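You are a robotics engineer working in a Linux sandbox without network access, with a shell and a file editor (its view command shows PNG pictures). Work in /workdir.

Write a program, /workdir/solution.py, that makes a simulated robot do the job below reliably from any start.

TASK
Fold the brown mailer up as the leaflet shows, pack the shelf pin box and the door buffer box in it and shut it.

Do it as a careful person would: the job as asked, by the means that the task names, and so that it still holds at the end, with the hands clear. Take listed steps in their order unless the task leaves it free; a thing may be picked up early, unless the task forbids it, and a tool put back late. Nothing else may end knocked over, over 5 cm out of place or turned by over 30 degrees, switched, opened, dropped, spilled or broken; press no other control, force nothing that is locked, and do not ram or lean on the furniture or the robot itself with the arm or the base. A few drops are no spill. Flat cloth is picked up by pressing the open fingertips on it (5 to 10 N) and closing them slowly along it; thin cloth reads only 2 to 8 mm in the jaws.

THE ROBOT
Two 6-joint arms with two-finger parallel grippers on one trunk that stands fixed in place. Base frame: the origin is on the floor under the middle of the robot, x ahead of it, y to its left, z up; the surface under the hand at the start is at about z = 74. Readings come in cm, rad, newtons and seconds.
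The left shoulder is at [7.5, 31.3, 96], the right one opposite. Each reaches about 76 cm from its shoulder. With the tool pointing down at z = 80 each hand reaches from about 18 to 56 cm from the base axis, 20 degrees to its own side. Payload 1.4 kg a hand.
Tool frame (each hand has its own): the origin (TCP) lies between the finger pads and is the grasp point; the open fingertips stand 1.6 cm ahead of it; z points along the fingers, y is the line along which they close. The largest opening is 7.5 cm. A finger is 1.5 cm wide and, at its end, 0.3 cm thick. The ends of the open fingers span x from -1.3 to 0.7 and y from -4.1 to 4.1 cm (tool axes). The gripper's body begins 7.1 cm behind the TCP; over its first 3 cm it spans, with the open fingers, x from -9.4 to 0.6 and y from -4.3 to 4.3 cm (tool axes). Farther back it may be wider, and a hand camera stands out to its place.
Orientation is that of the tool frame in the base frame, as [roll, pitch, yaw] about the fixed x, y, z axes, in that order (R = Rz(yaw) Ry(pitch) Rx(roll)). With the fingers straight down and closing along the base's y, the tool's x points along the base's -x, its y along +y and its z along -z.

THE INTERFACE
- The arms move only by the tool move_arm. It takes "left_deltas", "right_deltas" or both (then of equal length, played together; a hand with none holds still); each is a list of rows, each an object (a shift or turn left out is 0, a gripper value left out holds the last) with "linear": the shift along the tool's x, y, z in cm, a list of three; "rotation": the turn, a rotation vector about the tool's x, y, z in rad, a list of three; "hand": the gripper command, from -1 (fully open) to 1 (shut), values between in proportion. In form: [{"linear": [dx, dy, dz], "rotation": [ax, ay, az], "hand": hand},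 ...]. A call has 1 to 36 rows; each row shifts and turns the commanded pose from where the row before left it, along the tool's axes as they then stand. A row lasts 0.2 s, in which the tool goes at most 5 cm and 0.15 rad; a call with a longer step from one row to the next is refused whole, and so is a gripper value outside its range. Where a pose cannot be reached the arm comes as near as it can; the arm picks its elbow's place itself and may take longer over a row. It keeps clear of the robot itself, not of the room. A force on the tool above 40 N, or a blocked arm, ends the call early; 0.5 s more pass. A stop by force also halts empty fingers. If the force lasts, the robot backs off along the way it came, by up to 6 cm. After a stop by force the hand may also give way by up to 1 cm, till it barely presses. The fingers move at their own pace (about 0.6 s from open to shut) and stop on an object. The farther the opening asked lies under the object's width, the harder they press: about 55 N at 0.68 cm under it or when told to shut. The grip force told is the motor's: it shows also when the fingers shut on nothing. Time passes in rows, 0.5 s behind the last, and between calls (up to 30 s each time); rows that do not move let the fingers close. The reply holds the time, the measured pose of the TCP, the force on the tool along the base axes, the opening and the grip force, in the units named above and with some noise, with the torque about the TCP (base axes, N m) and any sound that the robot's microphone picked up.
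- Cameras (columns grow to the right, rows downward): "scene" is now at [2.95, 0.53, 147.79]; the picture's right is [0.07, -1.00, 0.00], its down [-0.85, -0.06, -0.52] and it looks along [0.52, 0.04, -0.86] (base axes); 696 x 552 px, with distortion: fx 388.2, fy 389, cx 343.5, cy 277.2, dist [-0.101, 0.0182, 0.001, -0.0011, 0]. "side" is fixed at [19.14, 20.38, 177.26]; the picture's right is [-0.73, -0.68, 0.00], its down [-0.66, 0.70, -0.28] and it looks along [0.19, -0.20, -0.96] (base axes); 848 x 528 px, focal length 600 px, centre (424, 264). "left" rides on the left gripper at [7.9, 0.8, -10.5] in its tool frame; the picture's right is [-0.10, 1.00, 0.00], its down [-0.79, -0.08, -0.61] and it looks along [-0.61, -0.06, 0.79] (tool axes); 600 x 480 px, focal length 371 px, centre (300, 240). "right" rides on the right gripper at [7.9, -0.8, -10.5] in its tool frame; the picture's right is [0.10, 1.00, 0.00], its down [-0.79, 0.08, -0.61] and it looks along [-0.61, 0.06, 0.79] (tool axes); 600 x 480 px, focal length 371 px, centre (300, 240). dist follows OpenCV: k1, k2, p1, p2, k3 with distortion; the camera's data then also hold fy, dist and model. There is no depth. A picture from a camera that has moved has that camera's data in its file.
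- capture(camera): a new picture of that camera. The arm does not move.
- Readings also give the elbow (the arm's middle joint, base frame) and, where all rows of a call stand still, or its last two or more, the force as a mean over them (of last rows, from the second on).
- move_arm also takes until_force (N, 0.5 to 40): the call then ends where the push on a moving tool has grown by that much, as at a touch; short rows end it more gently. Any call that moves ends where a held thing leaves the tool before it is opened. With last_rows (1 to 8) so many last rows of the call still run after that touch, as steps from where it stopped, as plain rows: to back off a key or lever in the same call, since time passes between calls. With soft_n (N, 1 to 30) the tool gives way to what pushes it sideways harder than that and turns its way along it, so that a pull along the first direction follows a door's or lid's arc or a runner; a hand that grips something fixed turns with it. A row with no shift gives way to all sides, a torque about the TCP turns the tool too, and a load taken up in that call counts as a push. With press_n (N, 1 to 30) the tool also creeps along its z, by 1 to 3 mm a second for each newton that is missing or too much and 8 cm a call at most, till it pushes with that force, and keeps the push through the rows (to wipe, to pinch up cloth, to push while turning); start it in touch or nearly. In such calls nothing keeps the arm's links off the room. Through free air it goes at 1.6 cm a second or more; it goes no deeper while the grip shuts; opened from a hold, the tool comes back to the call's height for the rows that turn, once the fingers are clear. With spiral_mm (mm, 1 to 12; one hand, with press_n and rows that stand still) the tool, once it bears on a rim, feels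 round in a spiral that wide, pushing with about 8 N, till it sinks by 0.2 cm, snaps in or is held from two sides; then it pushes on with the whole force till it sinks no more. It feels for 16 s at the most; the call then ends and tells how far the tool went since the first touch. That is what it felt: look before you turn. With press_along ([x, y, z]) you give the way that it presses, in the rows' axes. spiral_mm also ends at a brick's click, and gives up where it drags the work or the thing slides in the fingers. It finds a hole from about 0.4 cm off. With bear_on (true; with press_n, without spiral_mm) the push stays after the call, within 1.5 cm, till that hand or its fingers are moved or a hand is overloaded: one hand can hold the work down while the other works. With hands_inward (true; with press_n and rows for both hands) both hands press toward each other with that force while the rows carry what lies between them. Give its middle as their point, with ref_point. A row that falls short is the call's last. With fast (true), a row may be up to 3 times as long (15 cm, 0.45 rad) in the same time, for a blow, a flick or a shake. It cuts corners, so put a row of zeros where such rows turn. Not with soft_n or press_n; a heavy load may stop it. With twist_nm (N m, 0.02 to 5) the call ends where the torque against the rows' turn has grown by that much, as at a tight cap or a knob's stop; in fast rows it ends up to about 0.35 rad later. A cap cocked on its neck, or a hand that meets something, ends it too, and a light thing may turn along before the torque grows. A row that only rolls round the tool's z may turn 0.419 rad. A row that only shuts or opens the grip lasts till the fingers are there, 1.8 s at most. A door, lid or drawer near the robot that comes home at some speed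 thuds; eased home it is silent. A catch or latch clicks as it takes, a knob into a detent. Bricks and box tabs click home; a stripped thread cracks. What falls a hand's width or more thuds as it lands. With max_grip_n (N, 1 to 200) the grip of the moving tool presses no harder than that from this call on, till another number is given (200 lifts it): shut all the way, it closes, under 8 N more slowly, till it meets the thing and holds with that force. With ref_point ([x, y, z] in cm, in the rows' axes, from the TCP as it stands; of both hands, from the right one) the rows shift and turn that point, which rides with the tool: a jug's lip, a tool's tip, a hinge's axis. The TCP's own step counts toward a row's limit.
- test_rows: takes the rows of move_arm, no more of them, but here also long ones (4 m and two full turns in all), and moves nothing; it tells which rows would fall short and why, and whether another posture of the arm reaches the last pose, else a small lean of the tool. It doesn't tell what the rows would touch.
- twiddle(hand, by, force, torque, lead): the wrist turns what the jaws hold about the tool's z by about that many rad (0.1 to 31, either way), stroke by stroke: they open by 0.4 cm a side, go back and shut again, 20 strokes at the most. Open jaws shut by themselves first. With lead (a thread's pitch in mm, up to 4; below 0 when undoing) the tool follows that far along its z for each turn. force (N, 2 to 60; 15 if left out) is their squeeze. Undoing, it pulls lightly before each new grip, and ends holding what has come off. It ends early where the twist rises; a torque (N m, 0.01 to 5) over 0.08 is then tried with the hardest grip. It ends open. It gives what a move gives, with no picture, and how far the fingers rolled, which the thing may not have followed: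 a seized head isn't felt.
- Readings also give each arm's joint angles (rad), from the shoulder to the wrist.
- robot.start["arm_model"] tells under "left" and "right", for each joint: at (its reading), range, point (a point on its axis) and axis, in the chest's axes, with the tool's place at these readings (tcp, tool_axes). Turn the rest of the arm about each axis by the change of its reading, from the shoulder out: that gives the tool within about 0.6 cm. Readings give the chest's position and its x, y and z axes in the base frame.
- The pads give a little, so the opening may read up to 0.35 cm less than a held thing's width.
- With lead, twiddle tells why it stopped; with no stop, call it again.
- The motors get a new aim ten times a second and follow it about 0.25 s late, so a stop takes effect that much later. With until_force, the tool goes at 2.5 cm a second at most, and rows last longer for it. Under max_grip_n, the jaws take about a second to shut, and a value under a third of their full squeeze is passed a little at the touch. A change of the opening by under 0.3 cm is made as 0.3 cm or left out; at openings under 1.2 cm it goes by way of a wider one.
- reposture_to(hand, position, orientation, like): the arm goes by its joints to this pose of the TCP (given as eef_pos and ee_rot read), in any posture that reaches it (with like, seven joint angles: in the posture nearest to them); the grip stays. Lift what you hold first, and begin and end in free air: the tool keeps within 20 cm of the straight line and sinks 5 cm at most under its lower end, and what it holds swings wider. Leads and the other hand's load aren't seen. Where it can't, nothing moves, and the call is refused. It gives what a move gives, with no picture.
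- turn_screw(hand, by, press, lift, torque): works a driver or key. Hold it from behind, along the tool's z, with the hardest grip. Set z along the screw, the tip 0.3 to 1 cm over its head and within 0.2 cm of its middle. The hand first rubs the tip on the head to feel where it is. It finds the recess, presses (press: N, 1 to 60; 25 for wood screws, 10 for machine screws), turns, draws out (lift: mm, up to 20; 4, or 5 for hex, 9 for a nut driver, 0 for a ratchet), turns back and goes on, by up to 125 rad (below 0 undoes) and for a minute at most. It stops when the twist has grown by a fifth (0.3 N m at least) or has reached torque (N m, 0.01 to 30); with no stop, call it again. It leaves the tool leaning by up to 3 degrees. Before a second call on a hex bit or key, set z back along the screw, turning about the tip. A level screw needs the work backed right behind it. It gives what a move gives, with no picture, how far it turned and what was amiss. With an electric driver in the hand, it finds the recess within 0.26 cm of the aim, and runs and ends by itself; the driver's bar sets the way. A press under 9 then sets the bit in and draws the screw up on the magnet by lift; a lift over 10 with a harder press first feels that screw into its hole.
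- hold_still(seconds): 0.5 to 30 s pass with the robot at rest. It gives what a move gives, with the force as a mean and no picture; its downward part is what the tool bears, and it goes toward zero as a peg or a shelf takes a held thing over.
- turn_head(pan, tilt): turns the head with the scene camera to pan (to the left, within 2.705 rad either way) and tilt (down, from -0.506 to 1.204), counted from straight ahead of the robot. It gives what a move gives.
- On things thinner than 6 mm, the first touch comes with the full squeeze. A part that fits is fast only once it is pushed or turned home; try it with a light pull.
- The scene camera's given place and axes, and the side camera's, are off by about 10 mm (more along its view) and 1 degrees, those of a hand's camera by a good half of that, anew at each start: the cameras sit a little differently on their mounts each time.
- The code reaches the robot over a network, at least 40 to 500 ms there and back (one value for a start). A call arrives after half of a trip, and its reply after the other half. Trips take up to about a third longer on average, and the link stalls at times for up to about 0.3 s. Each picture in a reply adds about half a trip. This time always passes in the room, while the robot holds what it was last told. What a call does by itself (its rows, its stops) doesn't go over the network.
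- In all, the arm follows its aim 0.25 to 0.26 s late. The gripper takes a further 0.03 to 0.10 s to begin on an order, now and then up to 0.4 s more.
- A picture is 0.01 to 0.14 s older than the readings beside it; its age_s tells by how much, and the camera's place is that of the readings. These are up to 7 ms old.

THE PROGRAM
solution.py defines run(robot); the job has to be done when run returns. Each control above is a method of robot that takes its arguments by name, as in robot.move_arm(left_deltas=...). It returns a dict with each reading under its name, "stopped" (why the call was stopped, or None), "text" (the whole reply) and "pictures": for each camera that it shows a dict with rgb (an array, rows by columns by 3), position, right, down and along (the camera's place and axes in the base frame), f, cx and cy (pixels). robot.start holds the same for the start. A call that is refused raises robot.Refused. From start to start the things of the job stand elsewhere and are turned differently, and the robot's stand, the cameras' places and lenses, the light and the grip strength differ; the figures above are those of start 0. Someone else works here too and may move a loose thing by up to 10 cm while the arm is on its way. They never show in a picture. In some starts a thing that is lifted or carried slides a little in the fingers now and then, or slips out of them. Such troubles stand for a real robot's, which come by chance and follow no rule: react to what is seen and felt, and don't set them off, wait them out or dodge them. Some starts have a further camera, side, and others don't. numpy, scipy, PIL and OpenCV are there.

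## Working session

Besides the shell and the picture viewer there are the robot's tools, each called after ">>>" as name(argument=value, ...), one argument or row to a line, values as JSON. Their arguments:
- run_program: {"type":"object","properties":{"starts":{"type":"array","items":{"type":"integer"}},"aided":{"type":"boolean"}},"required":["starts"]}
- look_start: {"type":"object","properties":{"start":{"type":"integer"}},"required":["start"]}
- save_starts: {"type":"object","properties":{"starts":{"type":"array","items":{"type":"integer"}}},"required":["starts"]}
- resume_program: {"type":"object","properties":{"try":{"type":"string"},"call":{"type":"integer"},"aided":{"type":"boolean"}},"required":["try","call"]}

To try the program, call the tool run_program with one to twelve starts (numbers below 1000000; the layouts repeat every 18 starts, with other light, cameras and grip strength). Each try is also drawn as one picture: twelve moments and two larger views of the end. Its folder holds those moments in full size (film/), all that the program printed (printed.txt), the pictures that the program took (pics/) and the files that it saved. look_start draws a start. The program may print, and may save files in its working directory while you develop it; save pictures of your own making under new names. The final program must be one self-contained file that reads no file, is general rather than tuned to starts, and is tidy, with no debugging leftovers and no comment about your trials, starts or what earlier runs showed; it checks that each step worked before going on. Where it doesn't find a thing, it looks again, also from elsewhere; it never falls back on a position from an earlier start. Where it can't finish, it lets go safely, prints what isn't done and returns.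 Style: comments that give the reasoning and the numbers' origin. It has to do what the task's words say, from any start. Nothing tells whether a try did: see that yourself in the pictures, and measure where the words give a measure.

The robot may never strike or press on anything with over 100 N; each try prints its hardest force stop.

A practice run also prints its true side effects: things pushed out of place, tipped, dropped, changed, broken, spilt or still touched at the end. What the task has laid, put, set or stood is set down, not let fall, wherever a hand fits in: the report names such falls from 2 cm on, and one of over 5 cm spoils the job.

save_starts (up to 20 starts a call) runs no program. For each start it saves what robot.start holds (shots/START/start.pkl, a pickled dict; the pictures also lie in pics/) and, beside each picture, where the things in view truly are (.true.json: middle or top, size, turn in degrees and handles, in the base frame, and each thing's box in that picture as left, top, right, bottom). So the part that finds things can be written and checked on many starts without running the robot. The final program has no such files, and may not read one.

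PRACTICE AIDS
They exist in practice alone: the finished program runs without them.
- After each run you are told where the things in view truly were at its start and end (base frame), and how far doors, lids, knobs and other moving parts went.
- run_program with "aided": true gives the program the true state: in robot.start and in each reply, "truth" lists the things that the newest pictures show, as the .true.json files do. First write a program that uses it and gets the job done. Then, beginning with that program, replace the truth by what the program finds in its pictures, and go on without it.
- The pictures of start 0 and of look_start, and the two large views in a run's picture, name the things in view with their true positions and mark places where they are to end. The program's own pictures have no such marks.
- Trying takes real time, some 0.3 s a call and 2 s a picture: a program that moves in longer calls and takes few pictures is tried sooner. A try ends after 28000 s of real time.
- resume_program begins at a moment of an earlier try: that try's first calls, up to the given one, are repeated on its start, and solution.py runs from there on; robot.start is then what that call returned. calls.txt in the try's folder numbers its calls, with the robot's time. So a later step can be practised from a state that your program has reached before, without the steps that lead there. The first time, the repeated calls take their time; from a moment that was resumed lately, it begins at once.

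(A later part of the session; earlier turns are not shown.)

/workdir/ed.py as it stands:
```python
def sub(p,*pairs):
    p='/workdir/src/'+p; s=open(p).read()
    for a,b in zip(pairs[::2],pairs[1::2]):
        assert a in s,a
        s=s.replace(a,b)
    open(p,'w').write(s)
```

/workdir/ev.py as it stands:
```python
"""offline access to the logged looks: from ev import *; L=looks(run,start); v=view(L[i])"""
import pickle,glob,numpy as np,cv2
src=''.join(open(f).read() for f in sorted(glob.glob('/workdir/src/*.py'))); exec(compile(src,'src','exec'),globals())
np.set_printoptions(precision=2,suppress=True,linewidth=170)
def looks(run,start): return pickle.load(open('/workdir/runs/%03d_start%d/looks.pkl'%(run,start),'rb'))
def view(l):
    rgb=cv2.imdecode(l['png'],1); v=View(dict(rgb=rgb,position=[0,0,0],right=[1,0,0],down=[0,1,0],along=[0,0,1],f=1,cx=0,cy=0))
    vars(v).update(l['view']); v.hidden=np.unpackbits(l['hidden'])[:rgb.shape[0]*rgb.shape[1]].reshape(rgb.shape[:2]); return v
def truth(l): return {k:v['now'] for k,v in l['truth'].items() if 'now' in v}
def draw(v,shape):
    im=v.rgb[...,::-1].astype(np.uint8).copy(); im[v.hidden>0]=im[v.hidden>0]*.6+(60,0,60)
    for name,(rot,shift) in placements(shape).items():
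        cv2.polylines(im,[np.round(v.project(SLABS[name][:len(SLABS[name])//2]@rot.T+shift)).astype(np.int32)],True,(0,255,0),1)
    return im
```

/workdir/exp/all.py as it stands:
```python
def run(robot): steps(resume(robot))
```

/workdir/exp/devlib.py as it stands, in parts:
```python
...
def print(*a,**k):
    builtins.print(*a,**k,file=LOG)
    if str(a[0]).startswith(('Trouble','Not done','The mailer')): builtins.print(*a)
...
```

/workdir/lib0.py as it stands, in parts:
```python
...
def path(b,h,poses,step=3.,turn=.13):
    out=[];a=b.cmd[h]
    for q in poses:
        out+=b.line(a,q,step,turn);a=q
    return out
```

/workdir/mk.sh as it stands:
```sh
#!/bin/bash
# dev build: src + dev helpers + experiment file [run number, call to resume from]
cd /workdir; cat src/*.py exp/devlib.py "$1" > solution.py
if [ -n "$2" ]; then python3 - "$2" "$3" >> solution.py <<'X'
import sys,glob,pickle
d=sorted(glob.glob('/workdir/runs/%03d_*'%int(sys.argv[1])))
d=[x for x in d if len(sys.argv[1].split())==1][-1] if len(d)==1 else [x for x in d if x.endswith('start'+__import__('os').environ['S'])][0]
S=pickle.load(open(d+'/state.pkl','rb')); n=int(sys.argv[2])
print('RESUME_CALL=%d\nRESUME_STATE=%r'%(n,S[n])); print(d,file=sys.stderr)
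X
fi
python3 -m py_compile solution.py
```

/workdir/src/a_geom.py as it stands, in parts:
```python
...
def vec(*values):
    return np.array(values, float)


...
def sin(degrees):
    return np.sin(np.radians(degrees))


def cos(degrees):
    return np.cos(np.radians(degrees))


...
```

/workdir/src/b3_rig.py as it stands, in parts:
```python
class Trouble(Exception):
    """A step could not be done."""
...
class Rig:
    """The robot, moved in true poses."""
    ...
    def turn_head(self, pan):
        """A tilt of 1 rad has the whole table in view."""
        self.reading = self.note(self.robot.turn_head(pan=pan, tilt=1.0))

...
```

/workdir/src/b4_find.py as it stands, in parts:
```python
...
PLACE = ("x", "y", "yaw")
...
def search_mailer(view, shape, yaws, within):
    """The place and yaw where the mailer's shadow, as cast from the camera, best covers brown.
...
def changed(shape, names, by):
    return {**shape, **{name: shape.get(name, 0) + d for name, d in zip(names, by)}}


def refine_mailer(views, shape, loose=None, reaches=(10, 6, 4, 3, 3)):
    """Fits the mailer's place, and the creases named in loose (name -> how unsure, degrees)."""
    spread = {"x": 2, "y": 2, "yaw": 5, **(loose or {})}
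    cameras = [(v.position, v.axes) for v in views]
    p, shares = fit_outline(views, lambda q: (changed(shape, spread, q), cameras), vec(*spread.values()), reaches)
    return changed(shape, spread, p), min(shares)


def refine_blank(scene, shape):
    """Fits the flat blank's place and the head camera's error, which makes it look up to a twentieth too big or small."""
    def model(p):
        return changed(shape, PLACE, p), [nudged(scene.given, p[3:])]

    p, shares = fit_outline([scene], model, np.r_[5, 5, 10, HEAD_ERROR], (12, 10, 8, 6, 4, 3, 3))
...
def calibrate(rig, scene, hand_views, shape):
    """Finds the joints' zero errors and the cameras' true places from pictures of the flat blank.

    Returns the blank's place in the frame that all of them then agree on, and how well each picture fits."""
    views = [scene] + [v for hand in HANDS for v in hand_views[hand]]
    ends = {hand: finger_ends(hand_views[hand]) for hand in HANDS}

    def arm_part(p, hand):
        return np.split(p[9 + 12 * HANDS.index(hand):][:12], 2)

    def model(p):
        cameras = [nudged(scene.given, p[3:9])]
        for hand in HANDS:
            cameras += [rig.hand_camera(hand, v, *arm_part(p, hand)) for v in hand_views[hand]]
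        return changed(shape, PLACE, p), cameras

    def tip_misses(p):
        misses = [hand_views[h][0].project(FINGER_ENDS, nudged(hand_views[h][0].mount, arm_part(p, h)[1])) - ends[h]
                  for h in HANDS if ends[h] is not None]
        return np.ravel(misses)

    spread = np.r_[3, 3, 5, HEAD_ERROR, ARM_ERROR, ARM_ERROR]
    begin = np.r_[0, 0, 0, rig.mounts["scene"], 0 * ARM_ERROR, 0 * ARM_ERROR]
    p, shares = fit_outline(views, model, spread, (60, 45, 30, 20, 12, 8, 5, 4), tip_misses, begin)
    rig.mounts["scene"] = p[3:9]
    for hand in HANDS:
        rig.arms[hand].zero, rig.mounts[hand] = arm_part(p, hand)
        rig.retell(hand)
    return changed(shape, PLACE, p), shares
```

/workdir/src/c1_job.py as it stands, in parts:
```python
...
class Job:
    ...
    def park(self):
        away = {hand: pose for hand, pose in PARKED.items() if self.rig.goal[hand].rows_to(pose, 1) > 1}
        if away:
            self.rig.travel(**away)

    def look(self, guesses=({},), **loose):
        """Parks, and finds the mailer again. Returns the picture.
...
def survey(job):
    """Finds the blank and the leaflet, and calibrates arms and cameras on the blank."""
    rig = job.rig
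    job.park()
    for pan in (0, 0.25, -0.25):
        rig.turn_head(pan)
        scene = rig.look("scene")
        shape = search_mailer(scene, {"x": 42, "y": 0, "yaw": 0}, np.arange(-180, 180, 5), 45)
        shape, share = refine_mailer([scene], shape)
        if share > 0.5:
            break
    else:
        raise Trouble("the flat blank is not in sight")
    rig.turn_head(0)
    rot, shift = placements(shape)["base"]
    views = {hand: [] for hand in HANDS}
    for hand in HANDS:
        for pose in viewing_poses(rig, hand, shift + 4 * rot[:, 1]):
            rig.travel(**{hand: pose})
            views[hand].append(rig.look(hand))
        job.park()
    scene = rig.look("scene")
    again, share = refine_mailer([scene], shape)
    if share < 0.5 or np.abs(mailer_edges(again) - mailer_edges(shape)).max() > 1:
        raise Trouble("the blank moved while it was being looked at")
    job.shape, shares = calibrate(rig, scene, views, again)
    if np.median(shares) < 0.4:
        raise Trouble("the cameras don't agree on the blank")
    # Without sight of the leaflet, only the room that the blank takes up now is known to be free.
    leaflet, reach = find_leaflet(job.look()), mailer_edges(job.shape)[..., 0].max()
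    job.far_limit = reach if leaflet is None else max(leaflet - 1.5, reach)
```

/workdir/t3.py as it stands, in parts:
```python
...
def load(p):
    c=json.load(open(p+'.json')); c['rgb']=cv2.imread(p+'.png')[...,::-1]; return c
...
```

View /workdir/v/m.png

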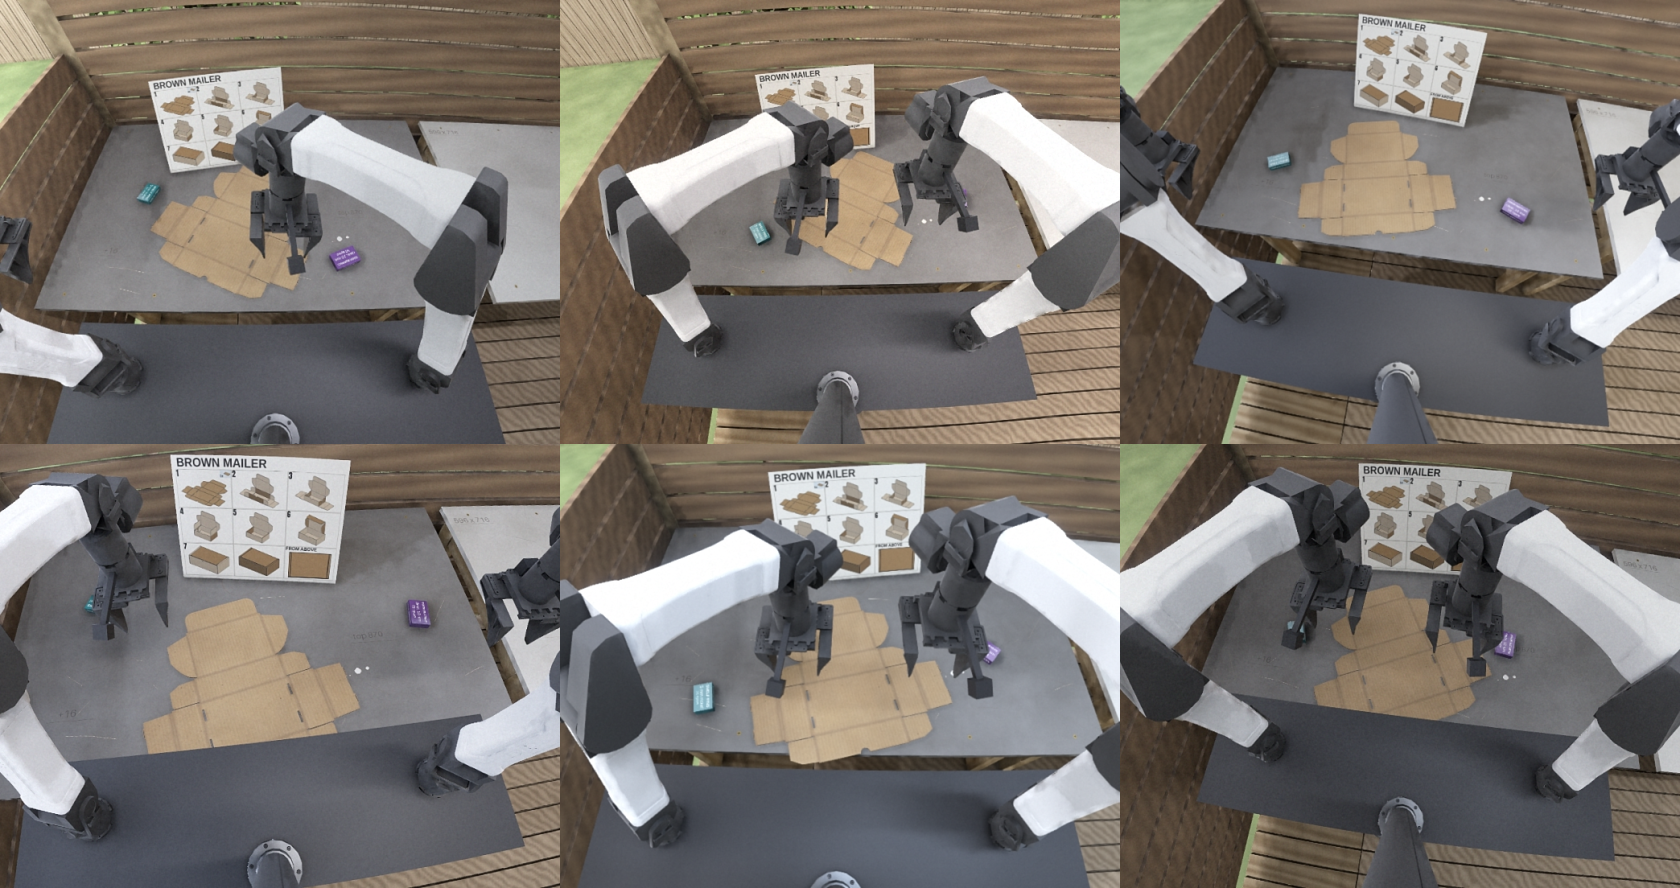

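```bash
cd /workdir && cat src/c2_place.py src/c5_pack.py src/d_run.py
```

```text
# ---------------------------------------------------------------- sliding things over the table

TABLE_FRICTION = 0.55
MIDDLE = vec(0, 7, 0)       # of the flat blank


def slide(job, tips, rots, force):
    """Fingertips that bear on something take it along their ways, and lift off."""
    rig, ways = job.rig, {}
    for hand, way in tips.items():
        onward = [TABLE_FRICTION * d / (np.linalg.norm(d) + 1e-6) for d in np.gradient(way, axis=0)]
        ways[hand] = [Pose(tip, rot, push=force * (d - UP)) for tip, rot, d in zip(way, rots[hand], onward)]
    rig.move_together(ways, step=0.8)
    # The soft arms trail behind, so they are sent on by what is missing.
    missing = {hand: (way[-1] - rig.pose(hand).tip) * [1, 1, 0] for hand, way in tips.items()}
    rig.move_together({hand: [rig.goal[hand].shifted(by), rig.goal[hand].but(push=-force * UP)]
                       for hand, by in missing.items()}, step=0.4)
    job.lift_off(*tips)


def places_toward(job, target):
    """The mailer's way to target in small steps. It turns about its middle and keeps short of the leaflet."""
    begin, end = (vec(s["x"], s["y"], 0) + turn(UP, s["yaw"]) @ MIDDLE for s in (job.shape, target))
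    spin = wrap(target["yaw"] - job.shape["yaw"])
    for t in np.linspace(0, 1, int(max(np.linalg.norm(end - begin) / 1.5, abs(spin) / 4)) + 3):
        yaw = job.shape["yaw"] + t * spin
        x, y, _ = begin + t * (end - begin) - turn(UP, yaw) @ MIDDLE
        place = {"x": x, "y": y, "yaw": yaw}
        if "back" not in job.shape and t > 0:
            place["x"] -= max(0, mailer_edges(place)[..., 0].max() - job.far_limit)
        yield place


def drag_mailer(job, target):
    """Two fingertips take the mailer toward target, as far as their reach allows.

    A stiff panel rubs with its corners, so the tips have to stand far apart to turn it."""
    spots = [(14, -4.5), (14, 4.5), (21, -4), (21, 4)]
    if "back" not in job.shape:
        spots += [(8, -10), (14, -9), (8, -4), (8, 4), (14, 9), (7, 16), (12.5, 20), (7, 23), (6, 29)]
    spots = np.array([(s * x, y, CARD) for x, y in spots for s in (-1, 1)])
    places = list(places_toward(job, target))
    tips = np.array([spots @ turn(UP, p["yaw"]).T + vec(p["x"], p["y"], TABLE) for p in places])
    # Nearer than x = 28 a hand's camera would meet the deck. Leaning apart, the hands need 13 cm between their tips.
    left, right = ((tips[..., 0] > 28) & (np.linalg.norm((tips - job.rig.arms[h].points[0])[..., :2], axis=2) < 46) for h in HANDS)
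    usable = np.cumprod(left[:, :, None] & right[:, None, :] & (tips[:, :, None, 1] - tips[:, None, :, 1] > 12.5), 0).sum(0)
    apart = np.linalg.norm(spots[:, None] - spots, axis=2)
    pair = np.unravel_index(np.argmax((usable - 1) * np.minimum(apart, 30) ** 2 + apart), usable.shape)
    count = usable[pair]
    if count < 2:
        raise Trouble("the mailer lies where the hands can't both bear on it")
    ways = {hand: tips[:count, spot] for hand, spot in zip(HANDS, pair)}
    rots = {hand: turn(ALONG_X, 14 * SIGN[hand]) @ DOWN for hand in HANDS}
    higher = job.press({hand: Pose(way[0], rots[hand]) for hand, way in ways.items()}, 11)
    slide(job, {hand: way + higher[hand] * UP for hand, way in ways.items()}, {hand: [rots[hand]] * count for hand in HANDS}, 11)
    job.shape.update(places[count - 1])


def on_front(job, hand, gap=0, **creases):
    """Leaning well to its side, the hand is out of the lid's way."""
    s = SIGN[hand]
    return job.pose((s * 6.5, -HALF_Y - 3.85, CARD / 2), (-s * sin(38), cos(38), 0), s * ALONG_X, gap, panel="front", **creases)


def hold_by_front(job, hand):
    """Grips the front wall of the box and bears down."""
    job.rig.travel(**{hand: on_front(job, hand, 4).back(7).shifted(12 * UP)})
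    job.pinch(hand, on_front(job, hand, 4), FULL_GRIP)
    job.rig.move(hand, on_front(job, hand).but(push=-12 * UP))


def tow_mailer(job, target):
    """Once a side has locked the front wall, one hand takes the box along by that wall."""
    hand, way = "left" if job.shape["y"] > 0 else "right", []
    hold_by_front(job, hand)
    for place in list(places_toward(job, target)):
        job.shape.update(place)
        way.append(on_front(job, hand).but(push=-2 * UP))
    job.rig.move(hand, *way, step=0.8)
    job.let_go(hand)


def put_mailer(job, x, slack=1.0, guesses=({},), **loose):
    """Brings the mailer square in front of the robot, its base's middle at x, and looks that it is there."""
    for _ in range(10):
        job.look(guesses, **loose)
        if max(abs(job.shape["x"] - x) / 1.3, abs(job.shape["y"]) / 2.5, abs(wrap(job.shape["yaw"] + 90)) / 4) < slack:
            return
        shift = tow_mailer if job.shape.get("right outer", 0) > 80 else drag_mailer
        shift(job, {"x": x, "y": 0, "yaw": -90})
    raise Trouble("the mailer doesn't follow the hands")


def sight_item(job, name):
    """Looks for an item with the head, and failing that with each hand from above its side of the table."""
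    rig = job.rig
    job.park()
    seen = find_item(rig.look("scene"), name)
    for hand, x, side in product(HANDS, (30, 45), (38, 15)):
        if seen:
            break
        rig.travel(**{hand: Pose((x, -SIGN[hand] * side, 100), axes(vec(0.3 * (x > 40), 0, -1), vec(0, -SIGN[hand], 0)), OPEN)})
        seen = find_item(rig.look(hand), name)
        job.park()
    if not seen:
        raise Trouble(f"the {name} is not in sight")
    return seen


def hover(job, hand, name, seen, pose_for, floor=TABLE):
    """Follows the item with the hand's camera till it lies where the hand is aimed. Returns the pose on it."""
    for _ in range(3):
        job.rig.travel(**{hand: pose_for(seen).back(10)})
        before, seen = seen, find_item(job.rig.look(hand), name, floor)
        if not seen:
            break
        if seen.whole and np.linalg.norm(seen.top - before.top) < 2.5:
            return pose_for(seen)
    raise Trouble(f"the {name} is not where it was")


def drag_item(job, hand, name, seen, stations):
    """One fingertip on its top takes an item through the stations (x, y)."""
    rig, foot = job.rig, job.rig.arms[hand].points[0]

    def stance(tip):
        """Leaning by 28 degrees the hand is soft enough to keep a light push. Far out it
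        has to lean away from the shoulder; near the deck its camera has to turn aside."""
        out = (tip - foot) * [1, 1, 0]
        lean = max(2 * (np.linalg.norm(out) - 43), 0)
        near = np.interp(tip[0], [26, 32], [1, 0])
        sideways = SIGN[hand] * np.interp(np.linalg.norm(out), [20, 28, 45, 57], [0, 28, 28, 0])
        fingers = sin(lean) * unit(out) + sin(sideways) * np.cross(UP, unit(out)) - cos(lean) * UP - 0.2 * near * ALONG_X
        return axes(fingers, turn(UP, 90 * near * SIGN[hand]) @ -ALONG_X)

    def on_top(sighting):
        length = turn(UP, wrap(sighting.yaw, 180))[:, 0]
        tip = sighting.top + length * np.clip(24 - sighting.top[0], 0, 2)
        return Pose(tip, stance(tip))

    pose = hover(job, hand, name, seen, on_top)
    rig.move(hand, pose.shifted(1.2 * UP))
    rig.move(hand, pose, pose.but(push=-10 * UP), step=0.4)
    height = rig.pose(hand).tip[2]
    if height < pose.tip[2] - 0.8:
        raise Trouble(f"the fingertip missed the {name}")
    corners = [vec(*point, height) for point in [pose.tip[:2]] + stations]
    way = np.vstack([np.linspace(a, b, int(np.linalg.norm(b - a) / 1.5) + 2)[1:] for a, b in zip(corners, corners[1:])])
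    way = np.vstack([corners[0], way])
    slide(job, {hand: way}, {hand: [stance(tip) for tip in way]}, 9)


def put_aside(job, name, least):
    """Sees to it that an item lies at least that far to its side, where an upright hand can take it."""
    hand = job.hand_for[name]
    side = -SIGN[hand]
    for _ in range(4):
        seen = sight_item(job, name)
        x, y, _ = seen.top
        if side * y > least and x > 31.5 and np.linalg.norm((seen.top - job.rig.arms[hand].points[0])[:2]) < 44:
            return seen
        # Outward first, which leads away from the mailer.
        drag_item(job, hand, name, seen, [(max(x, 26), side * max(side * y, min(side * y + 6, 42))), (37, side * 41)])
    raise Trouble(f"the {name} doesn't follow the fingertip")


def make_room(job):
    """The hands work low over the table as far as 33 cm to either side."""
    from_left = sorted(ITEMS, key=lambda name: -sight_item(job, name).top[1])
    job.hand_for = dict(zip(from_left, HANDS))
    for name in ITEMS:
        put_aside(job, name, 36.5)


# ---------------------------------------------------------------- packing

ITEM_GRIP = 10      # N; the boxes are light cartons
SLOT = 4.0          # x of an item's middle: lying lengthwise, they leave 2 cm to the lid's wings and 3 between them


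def lies_inside(job, seen):
    x, y, _ = job.local(seen.top)
    return abs(x) < HALF_X and abs(y) < HALF_Y


def pack(job, name):
    rig, hand = job.rig, job.hand_for[name]
    s, (length, width, height) = SIGN[hand], ITEMS[name][0]
    low = 0.55      # of the fingertips over what the item lies on
    lean = 12       # toward the camera, which keeps the fingers' broad side off the back wall

    def grasp(seen):
        """Across the width. Of the two ways round, the one with the camera nearer the shoulder is in the wrist's range."""
        x, y, _ = rig.arms[hand].points[0] - seen.top
        home = np.degrees(np.arctan2(y, x))
        camera = turn(UP, home + wrap(seen.yaw - home, 180))[:, 0]
        return Pose(seen.top - (height - low) * UP, axes(-cos(lean) * UP - sin(lean) * camera, camera), OPEN)

    put_mailer(job, box_x(job), 1.4, lid=8)
    seen = find_item(rig.look("scene"), name, TABLE + CARD)
    if not (seen and lies_inside(job, seen)):
        pose = hover(job, hand, name, put_aside(job, name, 22), grasp)
        rig.move(hand, pose.shifted(2.5 * UP))
        rig.move(hand, pose, step=0.25, until_force=13)
        if abs(rig.shut(hand, pose.but(gap=0), ITEM_GRIP) - width) > 0.6:
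            raise Trouble(f"the fingers don't hold the {name} across its width")
        inside = job.pose((s * SLOT, 0.3, CARD + low), leaning(hand, 0, lean), -ALONG_Y)
        beside, over = job.shifted(inside, 16 * s, 0, 4), (WALL + 1.6) * UP
        try:
            rig.move(hand, pose.but(gap=0).shifted(3 * UP))
            rig.travel(**{hand: beside})
            rig.move(hand, job.shifted(inside, 13 * s, 0, 0).shifted(over), inside.shifted(over))
            rig.move(hand, inside.shifted(UP), step=1.5)
        except Trouble:
            if rig.opening(hand) > width - 0.6:
                set_down(job, hand, low)
            raise
        rig.move(hand, inside, inside.shifted(-0.1 * UP), step=0.3)
        job.let_go(hand, width + 1.2, 11)
        seen = find_item(job.look(lid=8), name, TABLE + CARD)
    if not (seen and lies_inside(job, seen)):
        raise Trouble(f"the {name} is not in the mailer")


def set_down(job, hand, low):
    """Lowers what the hand holds till it rests on something."""
    pose = job.rig.goal[hand].but(gap=0)
    with suppress(Trouble):
        job.rig.move(hand, pose.shifted((TABLE + low - pose.tip[2]) * UP), step=0.5, until_force=12)


# ---------------------------------------------------------------- the job

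STEPS = [
    ("find the blank", survey),
    ("move the two small boxes out of the way", make_room),
    ("fold up the back wall", fold_back_wall),
    ("fold up the front wall", fold_front_wall),
    *[(f"fold in the {hand} ears", partial(fold_ears, hand=hand)) for hand in HANDS[::-1]],
    ("set the front wall upright", right_front_wall),
    *[(f"fold the {hand} side over and click it home", partial(fold_side, hand=hand)) for hand in HANDS[::-1]],
    ("seat the tabs", seat_tabs),
    *[(f"pack the {name}", partial(pack, name=name)) for name in ITEMS],
    *[(f"fold in the lid's {hand} wing", partial(crease_wing, hand=hand)) for hand in HANDS],
    ("fold in the lid's tuck", crease_tuck),
    ("shut the lid", shut_lid),
]


def work(job, steps, tries=4):
    """Does the steps in order, each again if it ran into trouble. Returns those that are left undone."""
    for number, (what, step) in enumerate(steps):
        for _ in range(tries):
            try:
                step(job)
                break
            except (Trouble, job.rig.robot.Refused) as trouble:
                print(f"Trouble while trying to {what}: {trouble}")
                job.retreat()
        else:
            return [what for what, _ in steps[number:]]
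    return []


def run(robot):
    undone = work(Job(Rig(robot)), STEPS)
    print("Not done: " + "; ".join(undone) if undone else "The mailer is folded, packed and shut.")
```

```bash
cd /workdir && cat > t20.py <<'X'
from ev import *
import sys,os
from multiprocessing import Pool
cv2.setNumThreads(1)
class R:
    def __init__(s,st): s.start=st
def one(d):
    L=pickle.load(open(d+'/looks.pkl','rb'))[:10]
    if len(L)<10 or [l['camera'] for l in L]!=['scene']+['left']*4+['right']*4+['scene']: return d+' -'
    st=pickle.load(open('shots/0/start.pkl','rb'))
    V=[view(l) for l in L]; m=L[0]['truth']['brown mailer']; t=vec(*m['centre'][:2],m['yaw'])
    e=lambda s:np.round(vec(s['x'],s['y'],s['yaw'])-t,1)
    s=search_mailer(V[0],{"x":42,"y":0,"yaw":0},np.arange(-180,180,5),45); b,p,sb=refine_blank(V[0],s)
    o=f'{d[5:]} {e(b)} {sb:.2f}'; rng=np.random.default_rng(0); ref=None
    for k in range(5):
        rig=Rig(R(st)); rig.mounts['scene']=p; sc=V[9]; g=sc.given; b2=dict(b)
        if k:
            a=k*np.pi/2+.3; D=float(sys.argv[1])*vec(np.cos(a),np.sin(a),0)-vec(*e(b)[:2],0); sc.given=(g[0]+D,g[1]); b2['x']+=D[0]; b2['y']+=D[1]
        try: c,sh=calibrate(rig,sc,dict(left=V[1:5],right=V[5:9]),b2)
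        finally: sc.given=g
        sh=np.array(sh)
        if not k: o+=f' -> {e(c)} {sh}'; ref=sh
        else: o+=' %.2f'%(sh-ref).min()
    return o
if __name__=='__main__':
    D=[d for d in sorted(glob.glob('runs/07[0-8]_*')) if os.path.exists(d+'/looks.pkl')]
    with Pool(2) as P:
        for l in P.map(one,D):
            if not l.endswith('-'): print(l)
X
time python3 t20.py 3.5
```

```text
071_start100 [ 0.1 -2.1 -0.4] 0.88 -> [-0.1 -0.3 -0.1] [0.88 0.75 0.9  0.78 0.94 0.82 0.87 0.86 0.83] -0.02 -0.01 -0.01 -0.02
071_start1005 [-0.9 -0.7 -1. ] 0.90 -> [-0.2 -0.7 -1.6] [0.9  0.65 0.82 0.63 0.9  0.73 0.83 0.69 0.76] -0.01 -0.02 -0.03 -0.04
071_start140 [ 0.4 -0.   0.7] 0.90 -> [-1.1  0.  -0.9] [0.9  0.78 0.77 0.73 0.91 0.74 0.72 0.76 0.74] -0.05 -0.03 -0.03 -0.02
071_start2014 [-1.4 -0.7 -1.4] 0.89 -> [ 0.5 -0.2 -0.8] [0.89 0.68 0.68 0.81 0.81 0.68 0.76 0.77 0.79] -0.04 -0.04 -0.02 -0.06
071_start30005 [-0.2  0.2 -0.5] 0.92 -> [-1.6  0.1 -0.8] [0.92 0.7  0.9  0.78 0.82 0.68 0.61 0.66 0.71] -0.01 -0.05 -0.03 -0.02
071_start4015 [-0.7  1.1  0.2] 0.90 -> [ 0.4  0.2 -0.7] [0.9  0.78 0.88 0.93 0.88 0.73 0.8  0.88 0.78] -0.01 -0.01 -0.03 -0.07
071_start510 [-1.4  0.5 -0. ] 0.90 -> [-0.2  0.5  1. ] [0.89 0.67 0.77 0.69 0.65 0.7  0.76 0.68 0.77] -0.04 -0.02 -0.02 -0.02
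071_start777 [-0.3 -1.2 -1.5] 0.86 -> [-1.   0.2  0.6] [0.87 0.77 0.59 0.76 0.79 0.87 0.79 0.8  0.79] -0.03 -0.01 -0.01 -0.03
074_start180 [0.6 2.1 0.2] 0.90 -> [-0.9  1.1  2.3] [0.9  0.71 0.85 0.69 0.77 0.81 0.9  0.78 0.9 ] -0.02 -0.01 -0.02 -0.01
074_start181 [-0.1  1.2  1.2] 0.92 -> [ 0.6  0.  -0.8] [0.92 0.86 0.9  0.76 0.92 0.74 0.78 0.73 0.9 ] -0.02 -0.01 -0.01 -0.02
074_start182 [ 0.7 -0.2 -0.5] 0.89 -> [-1.   0.3  1. ] [0.89 0.72 0.8  0.84 0.83 0.87 0.9  0.88 0.77] -0.01 -0.01 -0.02 -0.01
074_start183 [ 0.4 -0.7  0.7] 0.88 -> [-0.8  0.3  1. ] [0.87 0.81 0.53 0.79 0.83 0.85 0.65 0.86 0.88] -0.04 -0.02 -0.02 -0.03
074_start184 [ 0.3  0.2 -0.8] 0.90 -> [-1.2  0.1 -0.3] [0.91 0.75 0.83 0.8  0.95 0.82 0.83 0.89 0.87] -0.02 -0.01 0.00 -0.01
074_start185 [-0.4 -0.3  0.1] 0.90 -> [ 0.9 -0.3 -0.9] [0.9  0.77 0.66 0.74 0.7  0.56 0.72 0.71 0.8 ] -0.04 -0.04 -0.01 -0.01
074_start186 [-1.6 -0.3  0.4] 0.87 -> [-0.2  0.6  1.2] [0.89 0.66 0.74 0.79 0.61 0.62 0.76 0.7  0.86] -0.02 -0.02 -0.03 -0.02
074_start187 [-2.1  0.4  0.2] 0.92 -> [-0.8 -0.7 -0.8] [0.91 0.52 0.75 0.72 0.92 0.78 0.84 0.86 0.81] -0.02 -0.01 -0.03 -0.03
074_start188 [-0.4 -1.2 -0.4] 0.90 -> [ 0.4 -1.2 -1.3] [0.89 0.73 0.88 0.69 0.73 0.87 0.77 0.79 0.89] -0.02 -0.02 -0.01 -0.02
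078_start191 [-0.2 -0.5  0.3] 0.90 -> [-0.5 -0.3 -0.6] [0.88 0.82 0.89 0.83 0.91 0.84 0.82 0.9  0.75] -0.01 -0.01 -0.02 -0.02
078_start192 [-2.   1.7  0.1] 0.90 -> [-1.4 -0.6 -1. ] [0.89 0.73 0.86 0.89 0.83 0.83 0.86 0.9  0.86] -0.01 -0.01 -0.03 -0.03
078_start193 [ 0.1  1.1 -0.2] 0.90 -> [ 0.5 -0.2 -0.1] [0.9  0.64 0.84 0.76 0.77 0.66 0.78 0.89 0.86] -0.02 -0.01 -0.02 -0.02
078_start194 [-2.  -2.5 -0.1] 0.89 -> [-1.3 -0.2 -0.5] [0.88 0.75 0.54 0.75 0.79 0.72 0.84 0.72 0.83] -0.02 -0.01 -0.02 -0.04
078_start195 [ 0.4  0.1 -0.2] 0.91 -> [-0.1 -0.5 -1.8] [0.92 0.59 0.79 0.72 0.91 0.77 0.8  0.88 0.78] -0.03 -0.03 -0.03 -0.02
078_start196 [0.9 0.7 0.6] 0.87 -> [ 0.6 -0.1 -0.9] [0.86 0.76 0.83 0.91 0.88 0.75 0.78 0.72 0.79] -0.01 -0.02 -0.01 -0.01
078_start197 [-1.2  0.5 -0.4] 0.93 -> [-1.6  0.2 -0.9] [0.93 0.71 0.86 0.67 0.86 0.79 0.69 0.76 0.75] -0.01 -0.01 -0.02 -0.03
real	3m0.883s
user	5m50.486s
sys	0m0.608s
```

```bash
cd /workdir && python3 - <<'X'
from ed import sub
sub('c1_job.py','''    rig = job.rig
    job.park()
    for pan in (0, 0.25, -0.25):
        rig.turn_head(pan)
        scene = rig.look("scene")
        shape = search_mailer(scene, {"x": 42, "y": 0, "yaw": 0}, np.arange(-180, 180, 5), 45)
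        shape, share = refine_mailer([scene], shape)
        if share > 0.5:
            break
    else:
        raise Trouble("the flat blank is not in sight")
    rig.turn_head(0)
''','''    rig = job.rig
    job.park()
    rig.mounts["scene"] = np.zeros(6)
    for pan in (0, 0.25, -0.25):
        rig.turn_head(pan)
        scene = rig.look("scene")
        shape = search_mailer(scene, {"x": 42, "y": 0, "yaw": 0}, np.arange(-180, 180, 5), 45)
        shape, error, share = refine_blank(scene, shape)
        if share > 0.6:     # a right fit has some 0.9 of the outline on an edge
            break
    else:
        raise Trouble("the flat blank is not in sight")
    rig.mounts["scene"] = error
''',
'''    scene = rig.look("scene")
    again, share = refine_mailer([scene], shape)''','''    scene = rig.look("scene")
    rig.turn_head(0)
    again, share = refine_mailer([scene], shape)''',
'''    job.shape, shares = calibrate(rig, scene, views, again)
    if np.median(shares) < 0.4:
        raise Trouble("the cameras don't agree on the blank")
''','''    job.shape = calibrate(rig, scene, views, again)
''')
sub('b4_find.py','''    Returns the blank's place in the frame that all of them then agree on, and how well each picture fits."""''','''    Returns the blank's place in the frame that all of them then agree on."""''',
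'''    rig.mounts["scene"] = p[3:9]
''','''    if min(map(np.median, np.split(vec(*shares[1:]), 2))) < 0.4:
        raise Trouble("the cameras don't agree on the blank")
    rig.mounts["scene"] = p[3:9]
''','''    return changed(shape, PLACE, p), shares
''','''    return changed(shape, PLACE, p)
''')
X
./mk.sh exp/all.py; python3 dry.py 9 10 | tail -5
```

```text
9 tuck_in:1677<shut_lid:1701 card 0.7 lbody/lid
9 tuck_in:1679<shut_lid:1701 card 0.7 lbody/lid | hands 4.0 
9 tuck_in:1681<shut_lid:1701 card 0.8 lbody/lid | hands 6.3 
9 dry ok, about 778 s
10 dry ok, about 798 s
```

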